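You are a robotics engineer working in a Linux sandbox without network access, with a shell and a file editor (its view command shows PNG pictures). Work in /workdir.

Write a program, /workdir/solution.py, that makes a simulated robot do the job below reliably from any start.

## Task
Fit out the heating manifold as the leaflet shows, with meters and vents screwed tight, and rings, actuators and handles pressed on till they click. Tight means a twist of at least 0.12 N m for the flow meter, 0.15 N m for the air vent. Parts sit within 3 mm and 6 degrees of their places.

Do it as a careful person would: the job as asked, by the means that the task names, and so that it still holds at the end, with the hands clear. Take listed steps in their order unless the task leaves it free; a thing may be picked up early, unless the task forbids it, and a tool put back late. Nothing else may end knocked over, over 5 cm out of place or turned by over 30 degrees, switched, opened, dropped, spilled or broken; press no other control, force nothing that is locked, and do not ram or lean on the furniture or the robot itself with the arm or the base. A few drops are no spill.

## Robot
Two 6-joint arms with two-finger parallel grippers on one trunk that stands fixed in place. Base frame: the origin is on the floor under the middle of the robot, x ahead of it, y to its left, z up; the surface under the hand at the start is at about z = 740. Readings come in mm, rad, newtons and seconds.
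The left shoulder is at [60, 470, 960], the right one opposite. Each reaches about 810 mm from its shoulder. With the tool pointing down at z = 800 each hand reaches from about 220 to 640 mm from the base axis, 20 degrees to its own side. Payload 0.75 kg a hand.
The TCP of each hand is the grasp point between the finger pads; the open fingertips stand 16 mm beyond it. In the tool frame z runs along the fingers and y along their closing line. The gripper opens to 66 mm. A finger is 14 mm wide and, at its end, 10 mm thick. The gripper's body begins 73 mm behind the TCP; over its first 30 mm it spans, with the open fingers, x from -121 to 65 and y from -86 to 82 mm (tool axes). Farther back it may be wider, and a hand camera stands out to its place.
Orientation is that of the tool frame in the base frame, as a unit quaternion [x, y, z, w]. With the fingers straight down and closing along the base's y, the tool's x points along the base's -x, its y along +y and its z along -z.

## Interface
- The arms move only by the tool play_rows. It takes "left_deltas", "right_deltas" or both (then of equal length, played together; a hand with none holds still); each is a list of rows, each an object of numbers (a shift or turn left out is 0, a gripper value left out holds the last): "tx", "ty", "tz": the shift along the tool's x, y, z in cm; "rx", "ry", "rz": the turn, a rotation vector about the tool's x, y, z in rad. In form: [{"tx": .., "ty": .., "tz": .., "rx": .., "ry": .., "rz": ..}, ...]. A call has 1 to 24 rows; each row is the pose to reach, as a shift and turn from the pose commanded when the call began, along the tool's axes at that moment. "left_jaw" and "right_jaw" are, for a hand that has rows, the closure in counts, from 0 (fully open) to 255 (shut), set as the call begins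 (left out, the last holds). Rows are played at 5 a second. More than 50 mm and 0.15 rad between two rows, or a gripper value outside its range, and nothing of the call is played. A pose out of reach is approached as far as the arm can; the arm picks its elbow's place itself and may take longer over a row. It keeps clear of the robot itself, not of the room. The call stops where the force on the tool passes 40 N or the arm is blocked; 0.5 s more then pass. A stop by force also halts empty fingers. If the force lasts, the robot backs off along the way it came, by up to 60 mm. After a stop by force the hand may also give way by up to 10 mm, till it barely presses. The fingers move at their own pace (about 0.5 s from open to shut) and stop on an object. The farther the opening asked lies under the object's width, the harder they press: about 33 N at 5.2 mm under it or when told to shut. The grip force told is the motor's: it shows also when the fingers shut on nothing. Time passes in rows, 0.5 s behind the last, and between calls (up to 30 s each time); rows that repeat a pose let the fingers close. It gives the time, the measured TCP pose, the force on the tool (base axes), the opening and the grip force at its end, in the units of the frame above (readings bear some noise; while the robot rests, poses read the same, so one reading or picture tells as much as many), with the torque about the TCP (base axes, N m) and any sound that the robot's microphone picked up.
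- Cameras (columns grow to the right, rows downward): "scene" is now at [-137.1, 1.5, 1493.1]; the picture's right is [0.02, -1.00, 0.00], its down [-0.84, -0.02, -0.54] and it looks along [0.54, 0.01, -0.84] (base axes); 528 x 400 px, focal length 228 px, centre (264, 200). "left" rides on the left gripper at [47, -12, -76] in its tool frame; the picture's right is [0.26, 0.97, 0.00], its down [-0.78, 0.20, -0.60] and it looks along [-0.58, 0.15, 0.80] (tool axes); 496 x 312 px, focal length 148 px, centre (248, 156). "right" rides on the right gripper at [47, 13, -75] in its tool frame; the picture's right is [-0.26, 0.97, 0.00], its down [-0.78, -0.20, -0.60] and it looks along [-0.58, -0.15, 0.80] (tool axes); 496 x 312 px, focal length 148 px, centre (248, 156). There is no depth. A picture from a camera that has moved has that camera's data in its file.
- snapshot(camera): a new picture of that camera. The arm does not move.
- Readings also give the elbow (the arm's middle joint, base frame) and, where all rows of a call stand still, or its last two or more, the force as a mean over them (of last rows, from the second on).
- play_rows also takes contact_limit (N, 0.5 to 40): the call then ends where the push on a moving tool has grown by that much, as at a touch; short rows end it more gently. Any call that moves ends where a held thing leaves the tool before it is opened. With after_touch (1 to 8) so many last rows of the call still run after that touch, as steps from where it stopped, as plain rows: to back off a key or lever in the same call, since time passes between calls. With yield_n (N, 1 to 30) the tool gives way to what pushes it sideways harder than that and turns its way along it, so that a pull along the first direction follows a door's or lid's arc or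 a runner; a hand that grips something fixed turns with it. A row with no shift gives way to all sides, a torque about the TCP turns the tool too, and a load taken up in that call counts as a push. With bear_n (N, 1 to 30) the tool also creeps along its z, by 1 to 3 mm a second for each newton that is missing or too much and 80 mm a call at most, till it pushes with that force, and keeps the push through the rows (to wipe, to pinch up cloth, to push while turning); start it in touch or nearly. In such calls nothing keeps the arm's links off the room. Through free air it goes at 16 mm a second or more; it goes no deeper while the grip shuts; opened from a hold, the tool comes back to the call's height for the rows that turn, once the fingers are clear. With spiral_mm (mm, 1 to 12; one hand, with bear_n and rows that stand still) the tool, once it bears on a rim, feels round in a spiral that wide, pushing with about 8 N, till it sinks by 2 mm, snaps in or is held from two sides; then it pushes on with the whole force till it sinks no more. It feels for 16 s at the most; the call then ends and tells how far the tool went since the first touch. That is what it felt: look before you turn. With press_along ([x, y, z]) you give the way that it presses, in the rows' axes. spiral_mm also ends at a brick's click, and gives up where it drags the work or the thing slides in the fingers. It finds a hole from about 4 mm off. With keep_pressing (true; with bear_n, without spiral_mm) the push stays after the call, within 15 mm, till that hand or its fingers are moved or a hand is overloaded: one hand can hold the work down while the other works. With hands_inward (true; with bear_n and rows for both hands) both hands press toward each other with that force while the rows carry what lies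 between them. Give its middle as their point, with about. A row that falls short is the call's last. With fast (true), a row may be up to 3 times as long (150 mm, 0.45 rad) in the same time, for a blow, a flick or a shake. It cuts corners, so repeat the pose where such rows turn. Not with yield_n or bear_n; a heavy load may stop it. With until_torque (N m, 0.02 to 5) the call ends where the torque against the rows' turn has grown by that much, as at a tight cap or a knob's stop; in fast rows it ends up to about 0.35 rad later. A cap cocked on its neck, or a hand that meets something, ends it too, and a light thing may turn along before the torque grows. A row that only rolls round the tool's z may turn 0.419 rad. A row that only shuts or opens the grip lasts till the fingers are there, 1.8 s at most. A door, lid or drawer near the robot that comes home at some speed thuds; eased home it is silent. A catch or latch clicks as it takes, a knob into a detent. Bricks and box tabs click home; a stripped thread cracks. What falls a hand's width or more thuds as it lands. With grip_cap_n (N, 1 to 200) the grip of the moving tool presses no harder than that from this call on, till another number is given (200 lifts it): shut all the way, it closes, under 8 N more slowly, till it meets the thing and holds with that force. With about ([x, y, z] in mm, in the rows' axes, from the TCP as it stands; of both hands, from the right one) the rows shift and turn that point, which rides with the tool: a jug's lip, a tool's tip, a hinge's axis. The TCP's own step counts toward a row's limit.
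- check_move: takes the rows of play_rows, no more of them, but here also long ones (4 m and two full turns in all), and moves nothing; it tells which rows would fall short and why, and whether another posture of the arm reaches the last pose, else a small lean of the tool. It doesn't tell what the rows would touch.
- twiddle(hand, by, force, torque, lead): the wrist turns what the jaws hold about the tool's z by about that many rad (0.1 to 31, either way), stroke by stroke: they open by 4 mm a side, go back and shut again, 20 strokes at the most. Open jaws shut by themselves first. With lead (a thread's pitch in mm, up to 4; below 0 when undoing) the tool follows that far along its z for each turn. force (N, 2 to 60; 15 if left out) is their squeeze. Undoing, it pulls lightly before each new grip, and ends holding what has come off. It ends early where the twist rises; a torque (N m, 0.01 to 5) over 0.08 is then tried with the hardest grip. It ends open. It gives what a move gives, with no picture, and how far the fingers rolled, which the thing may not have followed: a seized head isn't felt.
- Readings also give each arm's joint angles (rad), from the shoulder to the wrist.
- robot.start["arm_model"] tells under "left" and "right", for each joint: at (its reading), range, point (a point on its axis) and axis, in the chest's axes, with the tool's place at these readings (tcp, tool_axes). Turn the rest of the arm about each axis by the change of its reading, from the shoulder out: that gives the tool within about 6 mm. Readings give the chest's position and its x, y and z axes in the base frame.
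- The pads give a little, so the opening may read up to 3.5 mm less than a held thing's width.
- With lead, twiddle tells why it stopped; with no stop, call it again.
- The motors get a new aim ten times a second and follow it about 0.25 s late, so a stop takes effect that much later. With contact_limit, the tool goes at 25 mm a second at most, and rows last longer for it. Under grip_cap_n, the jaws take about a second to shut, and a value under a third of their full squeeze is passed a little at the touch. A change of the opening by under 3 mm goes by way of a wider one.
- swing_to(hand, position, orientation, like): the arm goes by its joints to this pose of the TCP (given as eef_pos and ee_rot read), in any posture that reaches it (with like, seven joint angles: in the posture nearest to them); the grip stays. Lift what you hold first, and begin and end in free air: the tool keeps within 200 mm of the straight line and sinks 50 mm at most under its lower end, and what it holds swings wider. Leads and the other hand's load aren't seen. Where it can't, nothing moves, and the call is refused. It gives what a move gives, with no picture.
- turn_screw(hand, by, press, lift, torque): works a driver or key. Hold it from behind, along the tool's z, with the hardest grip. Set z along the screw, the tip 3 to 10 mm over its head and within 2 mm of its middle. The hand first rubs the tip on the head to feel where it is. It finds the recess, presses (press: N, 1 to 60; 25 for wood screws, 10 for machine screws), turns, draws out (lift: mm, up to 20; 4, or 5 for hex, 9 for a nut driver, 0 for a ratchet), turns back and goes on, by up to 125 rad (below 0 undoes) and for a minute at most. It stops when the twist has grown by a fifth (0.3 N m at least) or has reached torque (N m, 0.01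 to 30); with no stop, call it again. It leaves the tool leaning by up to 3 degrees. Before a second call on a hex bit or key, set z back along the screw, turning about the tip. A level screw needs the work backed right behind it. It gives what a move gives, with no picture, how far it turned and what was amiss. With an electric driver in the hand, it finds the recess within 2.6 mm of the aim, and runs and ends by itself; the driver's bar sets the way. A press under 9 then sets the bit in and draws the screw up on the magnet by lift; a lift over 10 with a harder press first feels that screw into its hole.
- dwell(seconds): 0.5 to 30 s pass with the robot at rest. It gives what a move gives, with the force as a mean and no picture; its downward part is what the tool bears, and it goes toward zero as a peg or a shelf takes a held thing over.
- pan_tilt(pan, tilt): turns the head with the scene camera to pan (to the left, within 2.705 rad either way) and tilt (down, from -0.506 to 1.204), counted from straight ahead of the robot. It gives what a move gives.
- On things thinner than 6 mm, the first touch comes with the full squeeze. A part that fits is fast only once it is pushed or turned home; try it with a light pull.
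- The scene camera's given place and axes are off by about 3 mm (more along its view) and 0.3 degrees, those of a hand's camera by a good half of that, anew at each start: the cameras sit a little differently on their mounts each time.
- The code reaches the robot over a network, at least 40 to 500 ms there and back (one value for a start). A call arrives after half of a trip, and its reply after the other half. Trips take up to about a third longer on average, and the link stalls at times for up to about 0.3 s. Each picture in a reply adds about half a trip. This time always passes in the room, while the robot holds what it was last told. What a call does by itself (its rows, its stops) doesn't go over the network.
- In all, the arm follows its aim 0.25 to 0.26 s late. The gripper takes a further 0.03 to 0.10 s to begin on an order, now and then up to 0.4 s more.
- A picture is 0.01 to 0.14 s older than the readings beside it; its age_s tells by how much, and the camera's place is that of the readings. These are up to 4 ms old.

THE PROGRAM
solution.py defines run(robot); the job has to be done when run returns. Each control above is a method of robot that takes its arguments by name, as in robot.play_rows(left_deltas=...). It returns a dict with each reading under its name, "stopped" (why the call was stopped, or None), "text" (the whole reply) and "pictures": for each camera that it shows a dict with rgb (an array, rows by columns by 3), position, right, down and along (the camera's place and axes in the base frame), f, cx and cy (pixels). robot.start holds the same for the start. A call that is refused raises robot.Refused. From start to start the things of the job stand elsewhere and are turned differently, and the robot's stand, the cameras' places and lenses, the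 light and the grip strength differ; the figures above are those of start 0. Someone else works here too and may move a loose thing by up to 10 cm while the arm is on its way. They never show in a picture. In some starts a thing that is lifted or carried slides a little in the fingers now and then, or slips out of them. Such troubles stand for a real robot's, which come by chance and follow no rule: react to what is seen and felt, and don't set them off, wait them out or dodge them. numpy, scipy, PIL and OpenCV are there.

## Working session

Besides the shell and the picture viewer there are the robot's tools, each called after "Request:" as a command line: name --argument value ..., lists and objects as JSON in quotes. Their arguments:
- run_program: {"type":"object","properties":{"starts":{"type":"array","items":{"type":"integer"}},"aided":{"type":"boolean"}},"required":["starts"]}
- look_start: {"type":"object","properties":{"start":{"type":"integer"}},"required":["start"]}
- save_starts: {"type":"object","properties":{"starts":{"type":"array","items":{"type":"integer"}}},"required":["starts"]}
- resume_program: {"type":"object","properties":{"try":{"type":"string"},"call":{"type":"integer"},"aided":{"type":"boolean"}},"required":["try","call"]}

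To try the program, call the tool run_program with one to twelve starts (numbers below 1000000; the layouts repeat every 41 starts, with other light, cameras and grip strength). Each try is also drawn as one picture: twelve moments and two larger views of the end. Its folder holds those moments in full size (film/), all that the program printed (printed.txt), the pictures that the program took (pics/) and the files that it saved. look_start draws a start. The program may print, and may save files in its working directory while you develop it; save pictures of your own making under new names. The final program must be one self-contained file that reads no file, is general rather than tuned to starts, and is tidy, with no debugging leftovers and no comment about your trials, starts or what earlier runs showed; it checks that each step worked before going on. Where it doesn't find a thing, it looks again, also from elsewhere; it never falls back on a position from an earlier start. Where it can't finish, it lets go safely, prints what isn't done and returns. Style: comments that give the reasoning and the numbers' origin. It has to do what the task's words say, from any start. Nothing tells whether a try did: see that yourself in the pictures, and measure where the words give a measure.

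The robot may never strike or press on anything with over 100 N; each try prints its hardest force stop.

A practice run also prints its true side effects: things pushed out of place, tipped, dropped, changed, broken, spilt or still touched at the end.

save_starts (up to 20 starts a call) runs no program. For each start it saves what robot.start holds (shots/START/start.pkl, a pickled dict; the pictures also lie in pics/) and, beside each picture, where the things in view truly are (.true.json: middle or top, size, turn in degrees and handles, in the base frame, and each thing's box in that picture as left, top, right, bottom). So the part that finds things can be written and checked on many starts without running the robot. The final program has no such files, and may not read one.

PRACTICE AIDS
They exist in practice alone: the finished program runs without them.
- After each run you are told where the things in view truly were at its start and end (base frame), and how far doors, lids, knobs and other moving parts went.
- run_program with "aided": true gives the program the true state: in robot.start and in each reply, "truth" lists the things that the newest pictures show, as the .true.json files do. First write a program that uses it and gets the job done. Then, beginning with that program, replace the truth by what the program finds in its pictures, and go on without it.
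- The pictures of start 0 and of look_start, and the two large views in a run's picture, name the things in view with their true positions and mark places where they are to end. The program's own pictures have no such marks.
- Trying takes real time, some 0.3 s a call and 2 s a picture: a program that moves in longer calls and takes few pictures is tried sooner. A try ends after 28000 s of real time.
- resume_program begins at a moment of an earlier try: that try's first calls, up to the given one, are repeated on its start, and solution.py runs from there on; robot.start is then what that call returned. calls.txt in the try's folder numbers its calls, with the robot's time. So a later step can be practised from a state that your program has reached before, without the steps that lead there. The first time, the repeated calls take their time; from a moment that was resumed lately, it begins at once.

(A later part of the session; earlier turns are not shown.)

```bash
cd /workdir; cat src/h_work.py
```

```text
from g_plan import *  # DEV

# ---------------------------------------------------------------- handling a part

class Load:
    """A part between the fingers. They fix its y and keep its axis square to y; it may still slide and swivel."""

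    def __init__(self, kind, held, width, odds):
        self.kind, self.width, self.odds = kind, width, min(odds, 7.0)
        self.pose = self.gripped = held       # in the tool frame: as known now, and as expected from the grip
        self.spreads = np.array([0.9, 0.9, 0.03])

    def moved(self, change):
        """The gripped pose after a slide along the tool's x and z and a swivel about its y."""
        return pose(self.gripped[:3, 3] + [change[0], 0, change[1]], turn(change[2] * EY) @ self.gripped[:3, :3])

    def squared(self, loose):
        """The pose that it takes from a loose one as the pads shut: what remains of a miss is a slide and a swivel."""
        slide = loose[:3, 3] - self.gripped[:3, 3]
        return self.moved([slide[0], slide[2], rotvec(loose[:3, :3] @ self.gripped[:3, :3].T)[1]])

    def reverse(self, odds):
        """Notes that it has been taken end for end."""
        flip = pose(np.zeros(3), turn(np.pi * EY))
        self.pose, self.gripped, self.odds = self.pose @ flip, self.gripped @ flip, odds

    def observe(self, eyes, view):
        """Corrects the pose by a picture; returns whether that showed the part."""
        slid = [self.pose @ pose(share * self.kind.length * EZ) for share in (-0.25, 0.25)]
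        swivelled = [self.pose @ pose(np.zeros(3), turn(by * EY)) for by in (-0.5, 0.5)]
        s = eyes.best_reading(view, self.kind, view.tool @ np.array([self.pose, *slid, *swivelled]))
        if s.seen < 0.5:
            return False
        self.odds += s.odds_toward((view.tool @ self.gripped)[:3, 2])
        if self.odds < 0:
            self.reverse(-self.odds)
        axes, expected = view.tool[:3, :3], view.tool @ self.gripped
        slides, swivel = axes[:, [0, 2]], np.cross(axes[:, 1], expected[:3, 2])
        axis = s.axis_toward(expected[:3, 2])
        weight = np.zeros((3, 3))
        weight[:2, :2], weight[2, 2] = slides.T @ s.weight @ slides, swivel @ s.axis_weight @ swivel + 1e-3
        seen = np.append(np.linalg.solve(weight[:2, :2], slides.T @ s.weight @ (s.middle - expected[:3, 3])),
                         np.arctan2(axis @ swivel, axis @ expected[:3, 2]))
        if misfit(seen, np.linalg.inv(np.linalg.inv(weight) + np.diag(self.spreads ** 2))) > 20:
            self.spreads = np.array([5.0, 5.0, 0.25])      # it has slid, so the picture knows better
        self.pose = self.moved(np.linalg.solve(weight + np.diag(self.spreads ** -2), weight @ seen))
        return True


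class WayIn:
    """The line along which a held part comes to its seat, turned as in a given frame."""

    def __init__(self, scene, arm, seat, frame):
        self.scene, self.arm, self.seat, self.load = scene, arm, seat, arm.load
        self.local, self.axis = inverse(scene.manifold.pose) @ frame, scene.seat_pose(seat)[:3, 2]

    def goal(self, out):
        """The tool pose at which the part is this far out of its place."""
        return shifted(self.scene.manifold.pose @ self.local, out * self.axis) @ inverse(self.load.pose)

    def hooked(self, depth, up, tilt):
        """The tool pose at which a tilted cap has its upper rim so far over the pipe, and so much too high."""
        level = self.goal(self.seat.entry - depth) @ self.load.pose
        return shifted(tipped(level, tilt), up * EZ) @ inverse(self.load.pose)

    def remaining(self):
        return (self.arm.tool @ self.load.pose - self.scene.seat_pose(self.seat))[:3, 3] @ self.axis

    def resistance(self):
        return self.arm.force @ self.axis

    def bear(self, rows, force, **options):
        self.arm.stay(rows, bear_n=force, press_along=(-self.axis @ self.arm.tool[:3, :3]).tolist(), **options)


class Twist:
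    """Tells from the wrist's torque whether a screwed part is tight.

    The wrist's own friction (about 0.06 N m) shows in the readings; those taken while the part is loose tell how much.
    """

    def __init__(self, torque):
        self.torque, self.loose, self.snug = torque, [0.06], []

    def take(self, reading, stopped):
        twist = reading - np.median(self.loose)
        # Once the part has been snug for a while, a single low reading doesn't make it loose again.
        if stopped or max([twist] + self.snug[-2:] * (len(self.snug) >= 3)) > 0.6 * self.torque:
            self.snug.append(max(twist, 0))
        else:
            self.loose, self.snug = self.loose + [reading], []

    @property
    def tight(self):
        """Readings scatter by 0.03 N m, so one has to be far over the mark, a few well over it, or many just over it."""
        return any(len(self.snug) >= least and np.mean(self.snug[-count:]) > factor * self.torque
                   for least, count, factor in ((2, 1, 2.3), (4, 3, 1.6), (14, 8, 1.15)))


class Stuck(Trouble):
    """A part didn't go in, and is still in the fingers."""


class Hands:
    """The steps that the job is made of. Each checks its outcome and raises Trouble if that is wrong."""

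    def __init__(self, robot):
        self.robot, self.scene = robot, Scene()
        self.arms = [Arm(robot, "left"), Arm(robot, "right")]
        self.planner = Planner(self.scene, self.arms)
        self.parked = set()
        self.last_seen = {}      # for each kind, where a part of it was last in a hand
        self.suspects = []       # points at which something may have gone astray

    # -------- getting there

    def way_up(self, arm, q, heights):
        """Joint readings from q upward, 10 mm apart, and the index of the first from which the hand may travel."""
        poses = shifted(arm.true(q), np.arange(10, 260, 10)[:, None] * EZ)
        ups = arm.joints(poses)
        straight = np.cumprod(arm.reaches(poses) & (ups[:, 2] > 0.52) & (np.abs(ups - np.vstack([q, ups[:-1]])) < 0.3).all(1))
        way = np.vstack([q, ups[straight > 0]])
        # Where the arm is too short to go on straight up, the shoulder lifts it as a whole.
        way = np.vstack([way, way[-1] - np.outer(0.016 * np.arange(1, 31), np.eye(6)[1])])
        free = heights.free_to_travel(arm.true(way), arm)
        return way, int(free.argmax()) if free.any() else len(way) - 1

    def travel(self, arm, goal, descend=True):
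        """Goes up, over and (with descend) straight down to a pose; the other arm first makes way."""
        for other in self.arms:
            if other is not arm:
                self.park(other)
        self.parked.discard(arm)
        self.go_over(arm, goal, descend)

    def go_over(self, arm, goal, descend):
        if not arm.reaches(goal):
            raise Trouble("a pose is out of reach")
        heights = Heights(self.scene.solids())
        (up, i), (down, j) = (self.way_up(arm, q, heights) for q in (arm.q, arm.joints(goal)))
        for extra in range(0, 30, 2):
            rise, fall = up[:i + extra + 1], down[:j + extra + 1]
            over = np.linspace(rise[-1], fall[-1], 40)
            if heights.free_to_travel(arm.true(over), arm).all():
                break
        else:
            raise Trouble("there is no free way")
        distances, rotations = apart(arm.true(over[:-1]), arm.true(over[1:]))
        over = np.linspace(over[0], over[-1], int(max(distances.max() / 32, rotations.max() / 0.1) * 39) + 2)
        # The top is held for a row, so that the lagging arm doesn't cut the corner on its way down.
        fall = fall if descend else fall[j:]
        stopped = arm.follow(np.vstack([rise[2::2], over, *([fall[-1], fall[:-1:2][::-1]] if len(fall) > 1 else [])]))
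        self.feel_load(arm)
        if stopped:
            raise Trouble("the way was stopped: %s" % stopped)

    def park(self, arm):
        """High up in front of its own shoulder, an arm is clear of the other one and of everything on the table."""
        if arm not in self.parked:
            self.go_over(arm, pointing_down([330, arm.shoulder[1] * 1.06, 1060]), True)
            self.parked.add(arm)

    def hover(self, arm, goal):
        """Goes to where the hand's camera has a good view of what lies at the goal, and takes a picture."""
        backed = shifted(goal, -np.outer([70, 45, 20], goal[:3, 2]))
        backed = backed[arm.reaches(backed) & (apply(backed, BODY)[..., 0].min(-1) > TRUNK_FRONT + 10)]
        self.travel(arm, [*backed, goal][0], descend=False)
        return arm.look()

    def look_over(self, point, yaw=0.0, back=0.0, arm=None, search=True):
        """Takes in a picture of a point from above. With yaw 0 the camera looks away from the arm's shoulder."""
        arm = arm or min(self.arms, key=lambda arm: norm(arm.shoulder - point))
        outward = unit((point - arm.shoulder) * [1, 1, 0])
        yaw += np.arctan2(*outward[1::-1])
        # The camera looks 36 degrees past the fingers, so they hang before the point; if that is too far out, nearer in.
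        poses = np.array([pointing_down([*(point - back * heading(yaw) - inward * outward)[:2], max(point[2] + 90, TABLE_Z + 135)],
                                        yaw, lean * outward) for inward in [*range(0, 200, 20), -40, -80] for lean in (0.0, 0.3)])
        poses = poses[arm.reaches(poses) & (Heights(self.scene.solids()).gap(apply(poses, BODY), 4) > -60)]
        if not len(poses):
            return None
        if not arm.load:
            arm.aim_jaws(FULL_OPENING)
        self.travel(arm, poses[0], descend=False)
        view = arm.look()
        self.scene.observe(view, search)
        return view

    def rise(self, arm):
        """Goes straight up till the hand is free to travel; returns why it was stopped, or None."""
        way, top = self.way_up(arm, arm.q, Heights(self.scene.solids()))
        return arm.follow(way[np.r_[1:top:2, top]]) if top else None

    # -------- taking and leaving

    def feel_load(self, arm):
        if arm.load and arm.opening < 3:
            kind, arm.load = arm.load.kind, None
            self.last_seen[kind] = arm.tool[:3, 3] * [1, 1, 0] + TABLE_Z * EZ
            raise Trouble("the %s slipped out" % kind.name)

    def best_tool(self, arm, heights, frames, held, span, away=STRAIGHT_UP):
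        """Of the frames that a part may take, the one that suits the hand best, and the opening to work with."""
        tools = frames @ inverse(held)
        for eased in range(3):
            costs = self.planner.rate([arm], heights, tools, span, away, eased)[0] + 0.1 * apart(tools, arm.tool)[1]
            best = costs.argmin()
            if np.isfinite(costs[best]):
                room = heights.room(tools[best:best + 1], span, eased)[0]
                return frames[best], min(span + 2 * heights.PLAY[room - 1], FULL_OPENING)
        raise Trouble("there is no room for the hand")

    def sight(self, thing, view):
        """Takes in a picture that has to show the thing."""
        before = thing.sightings[-1]
        self.scene.observe(view)
        if thing.sightings[-1] is before or thing not in self.scene.things:
            thing.belief -= 1
            self.scene.tidy()
            raise Trouble("the %s isn't where it was" % thing.kind.name)

    def choose_frame(self, plan, frames):
        """Of the frames in which the planned thing may be seen, the best for the planned grasp, and the opening for that."""
        if not len(frames):
            raise Trouble("the %s lies otherwise than it seemed" % plan.thing.kind.name)
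        seat = self.scene.seat_around(plan.thing)
        return self.best_tool(plan.arm, Heights(self.scene.solids([plan.thing], seat)), frames, inverse(plan.grasp["tool"]),
                              plan.grasp["span"], self.planner.away_from(seat))

    def close_on(self, plan):
        """Takes a look from just over the part, which is sharper, and someone may have moved it meanwhile; then grips it."""
        arm, thing, kind = plan.arm, plan.thing, plan.thing.kind
        grasp, held, width, span, _ = plan.grasp
        tips = finger_points(plan.frame @ grasp, width)[:, 2].min()
        self.travel(arm, shifted(plan.frame @ grasp, max(apply(plan.frame, kind.points)[:, 2].max() + 8 - tips, 22) * EZ))
        self.sight(thing, arm.look())
        frames = frames_of(kind, thing.pose)
        plan.frame, opening = self.choose_frame(plan, frames[apart(frames, plan.frame)[1] < 0.45])
        goal = self.planner.setbacks[-1] = plan.frame @ grasp
        arm.aim_jaws(opening)
        arm.settle(shifted(goal, (arm.tool[2, 3] - goal[2, 3]) * EZ), EZ, 1.0)
        if arm.opening > opening + 2:
            arm.stay()
        stopped = arm.move(goal, 8)
        if not stopped:
            arm.settle(goal, EZ, 1.0)
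        thing.doubt(touched=True)
        if stopped or arm.tool[2, 3] - goal[2, 3] > 3.5:
            raise Trouble("the fingers met something on their way to the %s" % kind.name)
        arm.grip(0)
        # The pads give by up to 3.5 mm, and a hexagon is 3.5 mm narrower over its flats.
        if not -5.5 < arm.opening - width < 2.5:
            closed = arm.opening
            arm.grip(opening)
            thing.belief -= 1.5
            raise Trouble("the fingers closed to %.0f mm on the %s, not to %.0f" % (closed, kind.name, width))
        arm.load = load = Load(kind, inverse(held), width, thing.odds)
        load.pose = load.gripped = load.squared(inverse(arm.tool) @ goal @ inverse(held))
        if thing.axis[2] < 0.999 or span != width:
            load.spreads = np.array([1.3, 1.3, 0.07])
        self.scene.forget(thing)

    def pick(self, plan):
        arm, thing, kind = plan.arm, plan.thing, plan.thing.kind
        self.last_seen[kind] = thing.middle
        # Should this fail, the next plan will rather try another way.
        self.planner.setbacks.append(plan.frame @ plan.grasp["tool"])
        arm.aim_jaws(FULL_OPENING)
        view = self.hover(arm, self.planner.setbacks[-1])
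        thing.doubt()
        self.sight(thing, view)
        plan.frame, _ = self.choose_frame(plan, frames_of(kind, thing.pose))
        self.close_on(plan)
        shifts = self.way_out(arm, self.scene.seat_around(thing))
        if shifts:
            stopped = any(arm.move(goal, 8) for goal in [shifted(arm.tool, shift) for shift in shifts])
        else:
            stopped = self.tug(plan)
        stopped = stopped or self.rise(arm)
        self.feel_load(arm)
        if stopped:
            raise Trouble("the lift was stopped: %s" % arm.stopped)
        self.planner.setbacks.pop()

    def way_out(self, arm, seat):
        """The shifts that draw the load out of a seat or from under the manifold; none if it is free to go up."""
        if seat:
            return [(seat.mouth + 10) * self.scene.seat_pose(seat)[:3, 2]]
        heights, points = Heights(self.scene.solids()), apply(arm.tool @ arm.load.pose, arm.load.kind.points)
        shifts = [reach * heading(azimuth) for reach in range(0, 70, 10) for azimuth in np.arange(12) * 30 * DEG]
< truncated lines 290-362 >
...est, kind.points), 2) < -2:
            raise Trouble("the place for the %s is taken" % kind.name)
        frame, opening = self.best_tool(arm, heights, frames_of(kind, rest), load.pose, load.width)
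        goal = frame @ inverse(load.pose)
        self.travel(arm, shifted(goal, 14 * EZ))
        # The soft arm turns 1.5 mm too many into a touch of 2 N or so.
        if not arm.move(shifted(goal, -1.5 * EZ), 4) and arm.tool[2, 3] > goal[2, 3] + 1.8:
            arm.settle(goal, EZ, 4.0)
        self.feel_load(arm)
        self.let_go(arm, opening + 4)
        self.scene.expect(kind, rest, load.odds)
        self.last_seen[kind] = rest[:3, 3]
        self.rise(arm)

    def put_away(self, arm, avoid=None):
        """Sets the load down at the best place that its grip allows."""
        load, kind, heights = arm.load, arm.load.kind, Heights(self.scene.solids())
        places = self.planner.resting_places(heights, kind, kind.rests, arm, avoid)
        # At worst it is let go just as it hangs under upright fingers, when these or it are nearly down.
        for cost, rest in places[::3]:
            hanging = pointing_down(0 * EZ, np.arctan2(*(rest[:3, 3] - arm.shoulder)[1::-1])) @ load.pose
            up = max(-apply(hanging, kind.points)[:, 2].min(), FINGER_TIP + 4) - kind.lowest(rest[:3, :3])
            places.append((cost + 8, shifted(hanging, rest[:3, 3] + up * EZ)))
        costs = [cost + self.planner.rate([arm], heights, frames_of(kind, rest) @ inverse(load.pose), load.width).min()
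                 for cost, rest in places]
        if not np.isfinite(costs).any():
            raise Trouble("there is no place for the %s" % kind.name)
        self.set_down(arm, places[np.argmin(costs)][1])

    # -------- fitting

    def aim(self, arm, high):
        """Finds the manifold and the load anew in a picture, and returns whether the load showed.

        From high up, the hand looks on till the manifold is sure.
        """
        view = arm.look()
        self.scene.observe(view, search=False)
        showed = arm.load is not None and arm.load.observe(self.scene.eyes, view)
        for yaw in (0.0, 1.0, -1.0, 2.0) * high:
            if self.scene.manifold.missed == 0 and self.scene.manifold.agreeing >= 2:
                return showed
            self.look_over(apply(self.scene.manifold.pose, [[-90, 0, 100]])[0], yaw, 60, arm, search=False)
        if high:
            raise Trouble("the manifold isn't where it was")
        return showed

    def line_up(self, arm, seat):
        """Brings the load before its seat, by pictures from two heights; returns its way in and the opening to let go with."""
        scene, load, showed = self.scene, arm.load, False
        scene.manifold.doubt(1.0)
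        for high in (True, False):
            frame, opening = self.best_tool(arm, Heights(scene.solids(bare=seat)), frames_of(seat.kind, scene.seat_pose(seat)),
                                            load.pose, load.width, self.planner.away_from(seat))
            way = WayIn(scene, arm, seat, frame)
            self.travel(arm, way.goal(seat.mouth + 12), descend=not high)
            showed |= self.aim(arm, high)
        if not showed or angle((arm.tool @ load.pose)[:3, 2], frame[:3, 2]) > 0.6:
            self.planner.setbacks.append(way.goal(0))
            raise Trouble("the %s isn't in the fingers as it was thought to be" % seat.kind.name)
        return way, opening

    def probe(self, arm, seat, way):
        """One try at the way in. It goes in stages, since 6 mm too far on a rim are only some 10 N on the soft arm."""
        arm.move(way.goal(seat.mouth + 4.5), 4)
        arm.settle(way.goal(seat.mouth + 4.5), way.axis, 0.5, 2.0)
        self.trace("over", arm, way.remaining())  # DEV
        if way.remaining() > seat.mouth + 6.5 and way.resistance() > 10:
            self.suspects.append(self.scene.seat_pose(seat)[:3, 3])
            raise Trouble("something is in the way of the %s" % seat.name)
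        for out in sorted({max(out, seat.thread) for out in (seat.mouth - 5.5, seat.entry - 5.5, 0)}, reverse=True):
            arm.move(way.goal(out), 6 if out > seat.entry - 7 and way.remaining() < seat.mouth else 3)
            self.feel_load(arm)
            self.trace("stage %d" % out, arm, way.remaining())  # DEV
            if way.remaining() > out + (1.5 if way.resistance() > 7.5 else 3):
                return

    def press_in(self, arm, seat, way):
        """Sets an upright part in; where it meets a rim, the robot's spiral feels for the hole."""
        self.probe(arm, seat, way)
        if way.remaining() > seat.thread + 2.5 and not arm.clicked:
            way.bear(2, 12, spiral_mm=4.5)
            self.trace("spiral", arm, way.remaining())  # DEV

    def click_home(self, arm, way):
        """Presses harder and harder till a click is heard; returns whether it was."""
        for force in (14, 20, 26):
            if not arm.clicked and way.remaining() < 6:
                way.bear(6, force)
                self.trace("push %d" % force, arm, way.remaining())  # DEV
        return arm.clicked

    def slip_on(self, arm, seat, way):
        """Puts a cap on as one does a lid: tilted, its upper rim is hooked over the pipe, which then guides it.

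        A level push strays up and down by 2 mm, which is several times the cap's play.
        """
        def slide(*corners):
            """Goes along a chain of (depth, up, tilt)."""
            arm.follow(arm.joints(np.array([way.hooked(*at) for a, b in zip(corners, corners[1:]) for at in np.linspace(a, b, 6)[1:]])))
            self.trace("slide %s" % (corners[-1],), arm, way.remaining())  # DEV

        for up in (2.5, 4.0, 1.5):
            before, hooked, level = (-4.5, up, CAP_TILT), (6.5, -3.5, CAP_TILT), (10, -3, 0)
            arm.move(way.hooked(*before), 4)
            arm.settle(way.hooked(*before), way.axis, 0.8, 2.0)
            self.trace("over, lean %.0f %s" % (angle(arm.tool[:3, 2], -EZ) / DEG, arm.side), arm, way.remaining())  # DEV
            # In till the sides touch; down till the rim bears with some 5 N; then level, and on over the pipe's end.
            slide(before, (6, up, CAP_TILT), hooked)
            slide(hooked, (7, -3.5, CAP_TILT / 2), level)
            self.feel_load(arm)
            if way.remaining() < seat.entry - 6:
                # Pushed 3.5 mm too far it is home, and the manifold, which slides at 10 N, stays. A cocked cap is rocked home.
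                home = np.array([seat.entry + 3.5, 0, 0])
                slide(level, home)
                for rock in ([0, 3, 0.07], [0, -3, -0.07], [1.5, 3, 0], [1.5, -3, 0]):
                    if way.remaining() > 1.2:
                        slide(home, home + rock, home)
                return

    def fit(self, arm, seat):
        """Puts the load on its seat and lets go of it."""
        load = arm.load
        way, opening = self.line_up(arm, seat)
        arm.clicked = False
        (self.slip_on if seat.kind is CAP else self.press_in)(arm, seat, way)
        self.scene.manifold.doubt(1.5)
        for _ in range(3):
            # A part that stands further out than this may be cocked in its hole.
            home = self.click_home(arm, way) if seat.clicks else way.remaining() < seat.thread + 2.5
            self.feel_load(arm)
            if not home:
                break
            self.let_go(arm, opening)
            if arm.clicked or not seat.clicks:
                seat.filled, seat.done = True, seat.clicks
                self.rise(arm)
                return
            # The catch has popped out again under the opening fingers.
            arm.grip(0)
            arm.load = load
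        short = way.remaining()
        self.planner.setbacks.append(way.goal(0))
        arm.move(way.goal(seat.mouth + 10), 6)
        # It may have slid in the fingers, or have been taken end for end.
        load.spreads, load.odds = np.maximum(load.spreads, [2.0, 2.0, 0.08]), min(load.odds, 2.5)
        if seat.kind is RING and short < 0.5:
            # A ring looks the same either way up, but upside down it goes home without a click.
            load.reverse(5.0)
            raise Trouble("the %s is upside down" % seat.name)
        raise Stuck("the %s stuck %.0f mm short" % (seat.name, short))

    def sits(self, seat, allowed):
        """Whether pictures show a part in its seat, at most so far out; and all that they show of it."""
        scene, sightings, outs, weights = self.scene, [], [], []
        for yaw in (0.0, 1.3, -1.3, 2.2):
            view = self.look_over(scene.seat_pose(seat)[:3, 3], yaw, 70, search=False)
            t = scene.seat_pose(seat)
            cocked = pose(7 * EZ, turn(np.vstack([0 * EZ, 0.45 * heading(np.arange(4) * np.pi / 2)])))
            s = view and scene.eyes.best_reading(view, seat.kind, [t, *(t @ cocked)])
            if not s or s.seen < 0.5:
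                continue
            sightings.append(s)
            # Where on the seat's axis the part is seen, if it is on that axis.
            axis, miss = t[:3, 2], s.middle - t[:3, 3]
            out = axis @ s.weight @ miss / misfit(axis, s.weight)
            self.trace("inspect seen %.2f out %.1f sd %.1f off %.1f tilt %.0f" % (s.seen, out, misfit(axis, s.weight) ** -0.5, misfit(s.middle - t[:3, 3] - out * axis, loosened(s.weight, 1.0)), angle(s.axis, axis) / DEG), seat)  # DEV
            upright = angle(s.axis_toward(axis), axis) < 0.25 and s.odds_toward(axis) > -2
            if upright and misfit(miss - out * axis, loosened(s.weight, 1.0)) < 12:
                outs.append(out)
                weights.append(misfit(axis, s.weight))
                if np.average(outs, weights=weights) + (yaw < 2) * sum(weights) ** -0.5 < allowed:
                    return True, sightings
        return False, sightings

    def inspect(self, seat):
        """Makes sure that a part sits in its place, or on its thread; if it doesn't, it counts as loose again."""
        well, sightings = self.sits(seat, 2.6 + 1.6 * seat.thread)
        if not well:
            seat.filled = seat.done = False
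            seat.turned, self.last_seen[seat.kind] = 0.0, self.scene.seat_pose(seat)[:3, 3]
            self.suspects.append(self.last_seen[seat.kind])
            if sightings:
                sharpest = min(sightings, key=lambda s: s.blur)
                self.scene.expect(seat.kind, sharpest.pose, sharpest.odds)
            raise Trouble("the %s doesn't sit in its place" % seat.name)

    def stroke_range(self, heights, arm, tool, width):
        """The joints for the start of the longest clockwise roll that has room, and that roll's length."""
        q = np.tile(arm.joints(tool), (109, 1))
        q[:, 5] = arm.sign * np.linspace(-2.7, 2.7, 109)
        room = heights.room(arm.true(q), width)
        for least in (3, 2, 1):
            # For each roll, how many more follow it without a break.
            runs = np.array([np.cumprod(room[i:i + 55] >= least).sum() for i in range(len(q))])
            if runs.max() > (30 if least > 1 else 8):
                break
        else:
            raise Trouble("there is no room to turn")
        return q[runs.argmax()], 0.05 * (runs.max() - 1)

    def take_hold(self, arm, goal, widths):
        """Shuts the fingers on a screwed part, to a width in a range; returns the pose at which that worked.

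        The part gets wider toward its foot, so a wrong width tells whether the hand is too high or too low.
        """
        for _ in range(4):
            if apart(arm.tool, goal)[0] > 2.4:
                arm.settle(goal, EZ)
            arm.grip(0)
            if widths[0] < arm.opening < widths[1]:
                return goal
            goal = shifted(goal, (arm.tool[2, 3] - goal[2, 3] + (2.5 if arm.opening > widths[0] else -2.5)) * EZ)
            arm.grip(widths[1] + 6)
        raise Trouble("the fingers missed the part that is to be screwed in")

    def screw(self, seat, twist, hold, widths, steps):
        """Turns a part by strokes of the wrist, with the TCP so high over its foot, till it is tight or has been snug for so many steps."""
        scene, kind, width = self.scene, seat.kind, widths[0] + 3.5

        def grip_point():
            return scene.seat_pose(seat)[:3, 3] + (hold - kind.length / 2) * EZ

        arm = min(self.arms, key=lambda arm: norm(arm.shoulder - grip_point()))
        q, stroke = self.stroke_range(Heights(scene.solids(bare=seat)), arm, pointing_down(grip_point()), width)
        arm.aim_jaws(FULL_OPENING)
        self.travel(arm, arm.true(q), descend=False)
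        self.aim(arm, False)
        goal = pose(grip_point(), arm.true(q)[:3, :3])
        above = shifted(goal, (kind.length + seat.thread + 3 + FINGER_TIP - hold) * EZ)
        arm.grip(width + 8)
        arm.move(above)
        arm.settle(above, EZ, 1.0)
        if not arm.move(goal, 8):
            arm.settle(goal, EZ)
        limit = seat.turned + 4.5 * 2 * np.pi
        while not twist.tight and seat.turned < limit and len(twist.snug) < steps:
            goal = self.take_hold(arm, goal, widths)
            opening, left = max(width, arm.opening) + 8, stroke
            while not twist.tight and left > 0.05:
                # The thread has three turns; then the twist rises within half a rad, so that bit goes in short steps.
                if twist.snug:
                    went = arm.roll(min(0.12, left), 0.13)
                else:
                    went = arm.roll(left, 0.3 if seat.turned + left < 17 else 0.12, until_torque=seat.torque)
                twist.take(arm.moment[2], arm.stopped)
                # Fingers that slip for long work their way off the part, so they take it anew after 0.6 rad.
                seat.turned, left = seat.turned + went, min(left - max(went, 0.05), 0.6 if twist.snug else np.inf)
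                note("twist", round(seat.turned, 2), round(arm.moment[2], 3), arm.stopped and "STOP", arm.reply[arm.side + "_finger_force"], arm.robot.yaw(kind, arm), arm.opening)  # DEV
            self.let_go(arm, opening)
            if not twist.tight:
                arm.roll((q[5] - arm.q[5]) * arm.sign, 0.4)
        scene.manifold.doubt(1.5)
        self.rise(arm)

    def tighten(self, seat):
        twist = Twist(seat.torque)
        # A meter is spun by the round collar over its hexagon. A weak grip slips on that at about the
        # twist that is asked for; then the fingertips go down to the hexagon itself.
        for hold, widths, steps in ((45, (16, 27), 7), (33.5, (21, 27), 27)) if seat.kind is METER else ((59, (27, 35), 20),):
            if not twist.tight:
                self.screw(seat, twist, hold, widths, steps)
        if not twist.tight:
            raise Trouble("the %s doesn't get tight" % seat.name)
        if seat.turned < 16 and not self.sits(seat, 2.6)[0]:
            raise Trouble("the %s got tight before its three turns" % seat.name)

    def trace(self, *words):  # DEV
        pass  # DEV
```

```bash
cd /workdir; sed -n 286,366p src/h_work.py; cat src/i_job.py
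```

```text
        if seat:
            return [(seat.mouth + 10) * self.scene.seat_pose(seat)[:3, 2]]
        heights, points = Heights(self.scene.solids()), apply(arm.tool @ arm.load.pose, arm.load.kind.points)
        shifts = [reach * heading(azimuth) for reach in range(0, 70, 10) for azimuth in np.arange(12) * 30 * DEG]
        shift = next((s for s in shifts if heights.gap(points + s + 45 * EZ, 0) > 0 and self.planner.rate(
            [arm], heights, shifted(arm.tool, s + 15 * EZ)[None], arm.load.width, pose([45 * EZ]), 1) < np.inf), 0 * EZ)
        return [15 * EZ, shift + 15 * EZ] if shift.any() else []

    def tug(self, plan):
        """Raises the part just gripped by 24 mm; returns why that was stopped, or None.

        A part that is wedged against a sleeve takes the board up with it. Gentle tugs inch it out, by
        some 0.5 mm each; the fingers slide on it meanwhile, so they take it anew each time.
        """
        arm, thing, board = plan.arm, plan.thing, self.scene.board

        def held_down():
            """With a free part the reading is the joints' friction, up to 4 N; the board adds some 7 N."""
            return not arm.stopped and arm.opening > 3 and (arm.force[2] < -5.5 or arm.tool[2, 3] < start[2, 3] + 15)

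        for tugs in range(80):
            # The board tends to wander, so from the second tug on it is drawn toward where it was found.
            start = arm.tool
            back = ((board.first_pose @ inverse(board.pose) @ start - start)[:3, 3]) * (tugs > 0)
            arm.move(shifted(start, np.clip(back, -8, 8) + 24 * EZ), 8)
            taut = arm.tool[2, 3]
            for _ in range(6):
                if held_down() and arm.tool[2, 3] < taut + 3.5:
                    arm.stay(8)
            if not held_down():
                if tugs:
                    arm.load.spreads = np.array([4.0, 4.0, 0.2])
                return arm.stopped
            arm.move(shifted(arm.tool, -8 * EZ), 8)
            self.trace("tug %d" % tugs, arm, 0)  # DEV
            self.let_go(arm, min(arm.load.width + 16, FULL_OPENING))
            # The part and the board have come along with the fingers.
            shift = (arm.tool - start)[:3, 3] * [1, 1, 0]
            thing.middle, plan.frame, board.state = thing.middle + shift, shifted(plan.frame, shift), board.state + shift
            thing.doubt(touched=True)
            board.doubt(3.0)
            self.scene.things.append(thing)
            self.close_on(plan)
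        self.let_go(arm, min(arm.load.width + 16, FULL_OPENING))
        raise Trouble("the %s is stuck fast" % thing.kind.name)

    def drag(self, plan):
        """The pads grip better than the table does, so a part under a pressing fingertip comes along."""
        arm, thing, planned = plan.arm, plan.thing, plan.thing.middle
        arm.aim_jaws(FULL_OPENING)
        self.travel(arm, shifted(plan.start, 25 * EZ))
        thing.doubt()
        self.sight(thing, arm.look())
        start = shifted(plan.start, thing.middle - planned)
        self.planner.setbacks.append(start)
        arm.grip(0)
        arm.move(shifted(start, 6 * EZ), 6)
        arm.settle(shifted(start, 6 * EZ), EZ, 1.0)
        path = arm.joints(shifted(start, np.r_[np.zeros(5), np.linspace(0, 1, 15)][:, None] * plan.shift + 2 * EZ))
        arm.follow(path, bear_n=3, press_along=(-start[2, :3]).tolist())
        self.rise(arm)
        self.scene.forget(thing)
        self.look_over(thing.middle + plan.shift / 2)

    def let_go(self, arm, opening):
        arm.restate_command()
        arm.grip(opening)
        arm.load = None

    def set_down(self, arm, rest):
        load, kind = arm.load, arm.load.kind
        frame, _ = self.best_tool(arm, Heights(self.scene.solids()), frames_of(kind, rest), load.pose, load.width)
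        view = self.hover(arm, frame @ inverse(load.pose))
        self.scene.observe(view)
        load.observe(self.scene.eyes, view)
        heights = Heights(self.scene.solids())
        if heights.gap(apply(rest, kind.points), 2) < -2:
            raise Trouble("the place for the %s is taken" % kind.name)
        frame, opening = self.best_tool(arm, heights, frames_of(kind, rest), load.pose, load.width)
        goal = frame @ inverse(load.pose)
        self.travel(arm, shifted(goal, 14 * EZ))
from h_work import *  # DEV

# ---------------------------------------------------------------- the job

class NotFound(Exception):
    """Something that the job needs could not be found, so nothing more can be done."""


class Job(Hands):
    ATTEMPTS = 20      # troubles that one seat may meet before the job is given up

    def __init__(self, robot):
        super().__init__(robot)
        self.sought = dict.fromkeys(KINDS, 0)        # how many parts of each kind have been sought in vain
        self.searches = dict.fromkeys(KINDS, 0)      # ... and how often
        self.troubles = (Trouble, robot.Refused, np.linalg.LinAlgError)

    # -------- finding everything

    def survey_poses(self, arm, seed, count=16):
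        """Varied postures high over the arm's side of the table: the calibration needs every joint moved widely."""
        random, heights, found = np.random.default_rng(seed), Heights(self.scene.solids()), []
        while len(found) < count:
            position = random.uniform([280, -520 if arm.sign > 0 else -80, 940], [520, 120 if arm.sign > 0 else 440, 1000])
            outward = np.arctan2(*(position - arm.shoulder)[1::-1])
            lean = random.uniform(0, 0.6) * heading(random.uniform(0, 2 * np.pi))
            t = pointing_down(position, outward + random.uniform(-2.6, 2.6), lean)
            ahead = position + t[:3, 2] * (position[2] - TABLE_Z) / -t[2, 2]
            if arm.reaches(t) and abs(arm.joints(t)[3]) < 1.6 and ahead[0] > 300 and heights.free_to_travel(t[None], arm)[0]:
                found.append(arm.joints(t))
        return arm.true(np.array(sorted(found, key=lambda q: q[5])))

    def survey_views(self, seed):
        views = []
        for arm in self.arms:
            for t in self.survey_poses(arm, seed):
                try:
                    self.travel(arm, t)
                    views.append(arm.look())
                except self.troubles as trouble:
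                    note("survey:", trouble)
        return views

    def survey(self, calibrating):
        """Finds the kit afresh, at first also calibrating the arms; if that fails, takes more pictures from elsewhere."""
        views, self.scene.located = [], False
        for seed in range(3):
            views += self.survey_views(seed)
            if calibrating:
                pairs, miss = calibrate(self.arms, views)
                note("calibration: %d pairs agree, to %.2f mm" % (pairs, miss))
                if pairs < 600 or miss > 1.2:
                    continue
                self.scene.table_edge = cloth_edge(views)
            self.scene.things = []
            for view in views:
                self.scene.observe(view)
            if self.scene.locate():
                self.find_leaflet()
                return
        raise NotFound("the manifold and the board were not found")

    def find_leaflet(self):
        """Looks behind the kit, where the leaflet's corners are to be expected, till both have shown."""
        for yaw, y in itertools.product((0.0, 0.7, -0.7), (-470, -50)):
            if not self.scene.leaflet_feet():
                self.look_over(apply(self.scene.board.pose, [[180, y, 0]])[0], yaw, 110)

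    def search(self, kind):
        """Looks all over the work area, outward from where a part of this kind was last, till none is missing."""
        board, manifold = self.scene.board.pose, self.scene.manifold.pose
        points = np.vstack([apply(board, [[x, y, 0] for y in (-200, -60, 80, 220, 330, 430) for x in (-130, 10, 150)]),
                            apply(manifold, [[x, y, 0] for x in (-90, 30, 150) for y in (-140, 0, 130)])])
        last, yaw = self.last_seen.get(kind, board[:3, 3]), (0.0, 1.6, -1.6, 2.6)[self.searches[kind] % 4]
        for point in [last] + sorted(points, key=lambda point: norm(point - last)):
            self.look_over(point, yaw, 30)
            # What has been seen just once is looked at from other sides, which either bears it out or not.
            for side in (1.2, -1.2):
                for thing in self.scene.parts(kind):
                    if thing.belief < 1.5:
                        self.look_over(thing.middle, yaw + side, 30)
            if self.scene.missing(kind) <= 0:
                self.searches[kind] = 0
                return
        self.searches[kind] += 1

    def take_stock(self):
        """A part that has gone astray may lie in the way, so it is sought at once, though only once."""
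        while self.suspects:
            point = self.suspects.pop()
            for yaw in (0.0, 1.3):
                self.look_over(point, yaw, 60)
        for kind in KINDS:
            if self.scene.missing(kind) > self.sought[kind]:
                note("looking for a %s" % kind.name)
                self.search(kind)
            self.sought[kind] = max(0, self.scene.missing(kind))

    # -------- going on

    def advance(self, seat, attempt):
        """Takes the next step toward a finished seat."""
        if seat.filled:
            self.inspect(seat)
            if seat.thread:
                self.tighten(seat)
            seat.done = True
            return
        self.take_stock()
        # From the side, a cap's two ends look alike.
        for thing, yaw in itertools.product(self.scene.parts(seat.kind), (0.0, 1.6, -1.6)):
            if thing.odds < 3 and thing.kind is not RING:
                self.look_over(thing.middle, yaw, 80)
        plan = self.planner.next_step(seat)
        if plan is None:
            for thing in self.scene.parts(seat.kind):
                thing.doubt()
                self.look_over(thing.middle, attempt % 3 - 1.0)
            if self.searches[seat.kind] > 4 and not self.scene.parts(seat.kind):
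                raise NotFound("no %s is to be seen, from any of four sides" % seat.kind.name)
            if self.scene.missing(seat.kind) > 0 or attempt % 4 == 3:
                self.search(seat.kind)
            raise Trouble("no %s could be got at" % seat.kind.name)
        note("%s: the %s arm goes for the %s at %s" % (seat.name, plan.arm.side, plan.thing.kind.name, plan.thing.middle.round()))
        if isinstance(plan, Drag):
            self.drag(plan)
            return
        self.pick(plan)
        if plan.rest is not None:
            self.set_down(plan.arm, plan.rest)
        elif plan.seat is None:
            self.put_away(plan.arm, plan.avoid)
        else:
            try:
                self.fit(plan.arm, seat)
            except Stuck as trouble:
                note(trouble)
                self.fit(plan.arm, seat)

    def recover(self):
        """Brings the hands back to free air, empty, and looks at what is under them."""
        for arm in self.arms:
            if arm not in self.parked:
                if arm.jaw == 255 and not arm.load:
                    arm.grip(arm.opening + 8)
                self.rise(arm)
        if self.scene.lost:
            self.survey(calibrating=False)
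        for arm in self.arms:
            if arm.load:
                self.feel_load(arm)
                self.put_away(arm)
            if arm not in self.parked:
                arm.aim_jaws(FULL_OPENING)
                arm.stay(3)
                self.scene.observe(arm.look())

    def complete(self, seat):
        """Works at a seat till it is done, or has met too many troubles."""
        attempt, shaken = 0, False
        self.planner.setbacks = []
        for _ in range(3 * self.ATTEMPTS):
            if seat.done or attempt == self.ATTEMPTS:
                break
            try:
                if shaken or self.scene.lost:
                    self.recover()
                    shaken = False
                self.advance(seat, attempt)
            except self.troubles as trouble:
                note(trouble)
                attempt, shaken = attempt + 1, True
        return seat.done

    def work(self):
        self.survey(calibrating=True)
        if all(self.complete(seat) for seat in self.scene.seats):
            # What merely sits in or on its place may have been shifted by the later steps.
            for seat in self.scene.seats:
                if seat.kind in (THERMOMETER, CAP):
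                    seat.done = False
                    self.complete(seat)

    def withdraw(self):
        """Leaves the hands empty and clear of the work, whatever has gone before."""
        for _ in range(3):
            try:
                if self.scene.located and any(arm.load or arm.jaw == 255 for arm in self.arms):
                    self.recover()
                for arm in self.arms:
                    self.park(arm)
                return
            except (NotFound, *self.troubles) as trouble:
                note(trouble)


def run(robot):
    job = Job(robot)
    try:
        job.work()
    except NotFound as trouble:
        note(trouble)
    finally:
        job.withdraw()
        for seat in job.scene.seats:
            if not seat.done:
                print("not done:", seat.name)
```

```bash
cd /workdir; cat exp_hard.py; cat show.sh; cut -c1-230 runs/043_start374/log.txt | sed -n 1,80p
```

```text
import devrun
from devrun import *
class Hard(DevJob):
    def only(s,th):
        sc=s.scene; k=th.kind; others=[t for t in sc.parts(k) if t is not th]; P=sc.parts
        sc.parts=lambda kind=None:[t for t in P(kind) if kind is not k or all(norm(t.middle-o.middle)>25 for o in others)]
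        sc.missing=lambda kind:0 if kind is not k or sc.parts(k) or s.seat.filled else 1
    def work(s):
        s.survey(True); sc=s.scene; lay=int(os.getcwd().split('start')[-1])%41; loc=lambda t:apply(inverse(sc.board.pose),[t.middle])[0]
        dnote('wedged',[(t.kind.name,loc(t).round()) for t in sc.parts() if sc.wedged(t)])
        if lay in(5,36): s.seat=sc.seats[-1]; s.only(next(t for t in sc.parts() if sc.wedged(t))); s.complete(s.seat)
        elif lay==33:
            for t in sc.seats[:6]: t.filled=True
            s.seat=sc.seats[8]; s.only(min(sc.parts(INSERT),key=lambda t:t.middle[1])); s.complete(s.seat)
        elif lay==21: s.seat=sc.seats[-4]; s.only(sc.parts(BLUE_HANDLE)[0]); s.complete(s.seat)
        elif lay==14: s.seat=sc.seats[-3]; s.only(sc.parts(RED_HANDLE)[0]); s.complete(s.seat)
        elif lay==39: s.seat=sc.seats[3]; th=max(sc.parts(RING),key=lambda t:t.middle[0]); s.only(th); s.pick_only(th)
        else:
            th=min(sc.parts(VENT),key=lambda t:norm(t.middle-s.arms[0].shoulder)); s.seat=sc.seats[12]; s.only(th); P=s.planner; g=P.square[VENT]
            for y in (440,460): s.look_over(apply(sc.board.pose,[[170,y,0]])[0],(y-450)/20,110)
            dnote('leaflets',[loc(t).round() for t in sc.things if t.mark in(CORNER,PACK)],[(t.mark,round(t.belief,1)) for t in sc.things if t.mark in(CORNER,PACK)])
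            s.pick(P.moving(th)); arm=[a for a in s.arms if a.load][0]
            for x in (170,150,130,110):
                try:
                    rest=sc.board.pose@pose([x,425,VENT.length/2]) if th.axis[2]>.7 else pose(apply(sc.board.pose,[[x,425,15.2]])[0],th.pose[:3,:3])
                    s.set_down(arm,rest); break
                except Trouble as e: dnote(x,e)
            for t in sc.parts(VENT): sc.forget(t)
            s.last_seen[VENT]=th.middle; s.complete(s.seat)
    def pick_only(s,th):
        for i in range(6):
            p=s.planner.next_step(s.seat); dnote(type(p).__name__,p.thing.kind.name,p.thing.middle.round(),p.cost)
            if isinstance(p,Drag): s.drag(p)
            else:
                s.pick(p); s.put_away(p.arm,p.avoid)
                if p.thing.kind is RING: return
devrun.Practice=Hard
show () 
{ 
    awk -v a=$2 -v b=$3 '{n=substr($1,2)+0; if(n>=a&&n<=b&&!/twist/)print}' runs/$1/log.txt | sed -E 's/ t[0-9]+ c[0-9]+\]/]/' | cut -c1-${4:-190}
}
[75 p32 t161 c13] calibration: 2804 pairs agree, to 0.45 mm
[75 p32 t161 c20] board [448.88  95.79  -0.  ] manifold [ 448.05 -341.29    4.71] edge 250.0 parts [3, 3, 3, 3, 2, 2, 1, 1, 2] weak [] corner [([658.0, 64.0, 740.0], [0.57, -0.13, 0.81]), ([626.0, -357.0, 740.0], [0.19, 0.97, 0.14
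[75 p32 t161 c20] wedged [('inlet cap', array([-43.,  37.,  24.]))]
[75 p32 t161 c20] inlet cap on the blue bar at -187: the left arm goes for the inlet cap at [406. 133. 764.]
[97 p34 t230 c21]    tug 0 left 0.0 F [ 0. -2.  2.] w 37.7 slid [0. 0.] 0.0 true-est [ 1.6  2.  -8.4] tilt 1 1
[97 p34 t230 c21]    release w 37.7 slid [0. 0.] 0.0 true-est [ 1.6  2.  -8.4] tilt 1 1
[109 p35 t255 c21]    tug 1 left 0.0 F [ 0. -1. -5.] w 37.7 slid [0. 0.] 0.0 true-est [ 2.2  0.4 -5.3] tilt 1 7
[109 p35 t255 c21]    release w 37.7 slid [0. 0.] 0.0 true-est [ 2.2  0.4 -5.3] tilt 1 7
[122 p36 t281 c21]    tug 2 left 0.0 F [ 1. -3. -1.] w 37.7 slid [0. 0.] 0.0 true-est [ 2.6  0.6 -3.6] tilt 1 1
[122 p36 t281 c21]    release w 37.7 slid [0. 0.] 0.0 true-est [ 2.6  0.6 -3.6] tilt 1 1
[135 p37 t306 c22]    tug 3 left 0.0 F [ 1. -3.  0.] w 37.6 slid [0. 0.] 0.0 true-est [ 3.7 -1.6 -0. ] tilt 1 2
[135 p37 t306 c22]    release w 37.6 slid [0. 0.] 0.0 true-est [ 3.7 -1.6 -0. ] tilt 1 2
[147 p38 t330 c22]    tug 4 left 0.0 F [-1. -2.  1.] w 37.3 slid [0. 0.] 0.0 true-est [ 3.3 -0.3 -0.2] tilt 1 2
[147 p38 t330 c22]    release w 37.3 slid [0. 0.] 0.0 true-est [ 3.3 -0.3 -0.2] tilt 1 2
[159 p39 t353 c22]    tug 5 left 0.0 F [ 3. -3. -1.] w 37.4 slid [0. 0.] 0.0 true-est [ 3.5 -1.3  1.3] tilt 0 2
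[159 p39 t353 c22]    release w 37.4 slid [0. 0.] 0.0 true-est [ 3.5 -1.3  1.3] tilt 0 2
[172 p40 t379 c22]    tug 6 left 0.0 F [ 1. -2. -3.] w 37.4 slid [0. 0.] 0.0 true-est [ 3.3 -0.7  1.2] tilt 0 2
[172 p40 t379 c22]    release w 37.4 slid [0. 0.] 0.0 true-est [ 3.3 -0.7  1.2] tilt 0 2
[186 p41 t405 c22]    tug 7 left 0.0 F [ 1. -2.  1.] w 37.7 slid [0. 0.] 0.0 true-est [ 3.3 -0.7  2.2] tilt 0 2
[186 p41 t405 c22]    release w 37.7 slid [0. 0.] 0.0 true-est [ 3.3 -0.7  2.2] tilt 0 2
[198 p42 t428 c23]    tug 8 left 0.0 F [-0.  2.  7.] w 37.3 slid [0. 0.] 0.0 true-est [ 3.3 -1.6  2.9] tilt 0 2
[198 p42 t428 c23]    release w 37.3 slid [0. 0.] 0.0 true-est [ 3.3 -1.6  2.9] tilt 0 2
[214 p43 t459 c23]    tug 9 left 0.0 F [-0. -2.  0.] w 37.6 slid [0. 0.] 0.0 true-est [ 2.6 -1.4 -2.4] tilt 0 2
[214 p43 t459 c23]    release w 37.6 slid [0. 0.] 0.0 true-est [ 2.6 -1.4 -2.4] tilt 0 2
[226 p44 t483 c23]    tug 10 left 0.0 F [ 1. -2. -2.] w 37.3 slid [0. 0.] 0.0 true-est [ 3.2 -0.3 -4.9] tilt 0 2
[226 p44 t483 c23]    release w 37.3 slid [0. 0.] 0.0 true-est [ 3.2 -0.3 -4.9] tilt 0 2
[238 p45 t506 c23]    tug 11 left 0.0 F [-1. -0.  5.] w 37.6 slid [0. 0.] 0.0 true-est [ 3.3  0.6 -3.4] tilt 0 2
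[238 p45 t506 c23]    release w 37.6 slid [0. 0.] 0.0 true-est [ 3.3  0.6 -3.4] tilt 0 2
[252 p46 t534 c24]    tug 12 left 0.0 F [-1.  0.  4.] w 37.4 slid [0. 0.] 0.0 true-est [ 2.3  0.6 -3.4] tilt 4 2
[252 p46 t534 c24]    release w 37.4 slid [0. 0.] 0.0 true-est [ 2.3  0.6 -3.4] tilt 4 2
[267 p47 t564 c24]    tug 13 left 0.0 F [ 0. -2.  5.] w 37.4 slid [0. 0.] 0.0 true-est [ 2.7  0.  -0.3] tilt 20 1
[267 p47 t564 c24]    release w 37.4 slid [0. 0.] 0.0 true-est [ 2.7  0.  -0.3] tilt 20 1
[282 p48 t596 c24]    tug 14 left 0.0 F [-1. -2. -6.] w 37.5 slid [0. 0.] 0.0 true-est [ 3.3 -0.3 -2.1] tilt 32 24
[282 p48 t596 c24]    release w 37.5 slid [0. 0.] 0.0 true-est [ 3.3 -0.3 -2.1] tilt 32 24
[285 p49 t600 c24] the inlet cap isn't where it was
[288 p50 t604 c25] inlet cap on the blue bar at -187: the left arm goes for the inlet cap at [400. 143. 772.]
[302 p53 t638 c25]    aim  marks 2 [ 448.28 -341.69  269.89] w 37.8 slid [0.2 0.4] 0.4 true-est [ 3.7  0.1 -0.4] tilt 89 90
[304 p54 t641 c25]    aim  marks 4 [ 449.49 -341.68  270.31] w 37.8 slid [0.3 0.6] 2.0 true-est [ 3.5 -0.4  0. ] tilt 90 89
[310 p54 t651 c25]    over, lean 38 left left 23.8 F [ 4. -6. -2.] w 37.8 slid [0.3 0.6] 2.0 true-est [ 3.9 -0.4  0.2] tilt 77 76
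[311 p54 t655 c25]    slide (6.5, -3.5, 0.24434609527920614) left 14.5 F [-5.  8.  2.] w 37.8 slid [0.3 0.6] 2.0 true-est [ 3.3 -0.  -0.4] tilt 77 76
[312 p54 t658 c25]    slide (10, -3, 0) left 6.1 F [ 1. -0.  0.] w 37.8 slid [0.3 0.6] 2.0 true-est [ 3.5  0.4 -0.3] tilt 92 90
[313 p54 t660 c25]    slide [20.  0.  0.] left -0.1 F [-6. 10.  3.] w 37.8 slid [0.3 0.6] 2.0 true-est [ 3.9  0.5 -0.2] tilt 91 89
[313 p54 t660 c25]    release w 37.8 slid [0.3 0.6] 2.0 true-est [ 3.9  0.5 -0.2] tilt 91 89
[319 p55 t675 c25]    inspect seen 1.00 out -1.1 sd 0.9 off 0.3 tilt 4 [ 4.  -0.2 -1. ] 90
[319 p55 t675 c25] DONE inlet cap on the blue bar at -187 [ 4.  -0.2 -1. ] 90
[320 p55 t680 c25] END real 1118 s; not done: ['flow meter on the red bar at 50', 'flow meter on the red bar at 0']
```

```bash
cd /workdir; cat t73.py; python t73.py 043_start374 6 | cut -c1-200 | head -70; ls runs/043_start374; ls /workdir | head -150 | tr '\n' ' '
```

```text
import sys,pickle,numpy as np
f=open('runs/%s/views.pkl'%sys.argv[1],'rb'); k=0
while True:
    try: v=pickle.load(f)
    except EOFError: break
    T=v['truth'] or []; c=[t for t in T if t['name']=='inlet cap' and t['centre'][1]>110]; b=[t for t in T if t['name']=='manifold kit board']; k+=1
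    if c and k%int(sys.argv[2])==0: print(v['call'],c[0]['centre'],c[0]['tilt'],b and (b[0]['centre'],b[0]['tilt'],b[0]['yaw']))
20 [408.0, 133.0, 765.0] 0 []
32 [408.0, 133.0, 765.0] 0 []
47 [408.0, 133.0, 765.0] 0 []
112 [400.0, 136.0, 767.0] 1 ([450.0, 108.0, 758.0], 0, -79.0)
189 [402.0, 139.0, 772.0] 1 ([455.0, 116.0, 758.0], 0, -73.0)
270 [402.0, 137.0, 783.0] 20 ([454.0, 120.0, 758.0], 0, -70.0)
cal.pkl
calls.log
calls.txt
ck
film
film.png
log.txt
pics
printed.txt
solution.py
views.pkl
F0.pkl G0.pkl __pycache__ collect.py data dataA.py dev.py devrun.py e1.py e2.py e3.py e34.py e35.py e4.py e40.py e41.py e43.py e44.py ed.py ex.py exp_hard.py exp_stick.py exp_wedge.py final.py fixes.py gauge.py jobs1.sh lg.py mk.py ml mont.py o.png old pics plans.pkl runlib.py runs shots show.sh solution.py src src_v1 src_v27 src_v31 src_v33 src_v34 src_v35 src_v42 src_v43 start0 stats.py stub_dev.py stub_res.py t10.py t11.py t12.py t13.py t14.py t15.py t16.py t17.py t18.py t19.py t30.py t31.py t32.py t33.py t34.py t35.py t36.py t37.py t4.py t40.py t41.py t42.py t43.py t44.py t45.py t46.py t47.py t48.py t49.py t5.py t50.py t51.py t52.py t53.py t54.py t55.py t56.py t6.py t60.py t61.py t62.py t63.py t64.py t65.py t66.py t67.py t68.py t7.py t70.py t71.py t72.py t73.py t74.py t75.py t76.py t77.py t78.py t8.py t9.py tplan.py v vis.py 
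```

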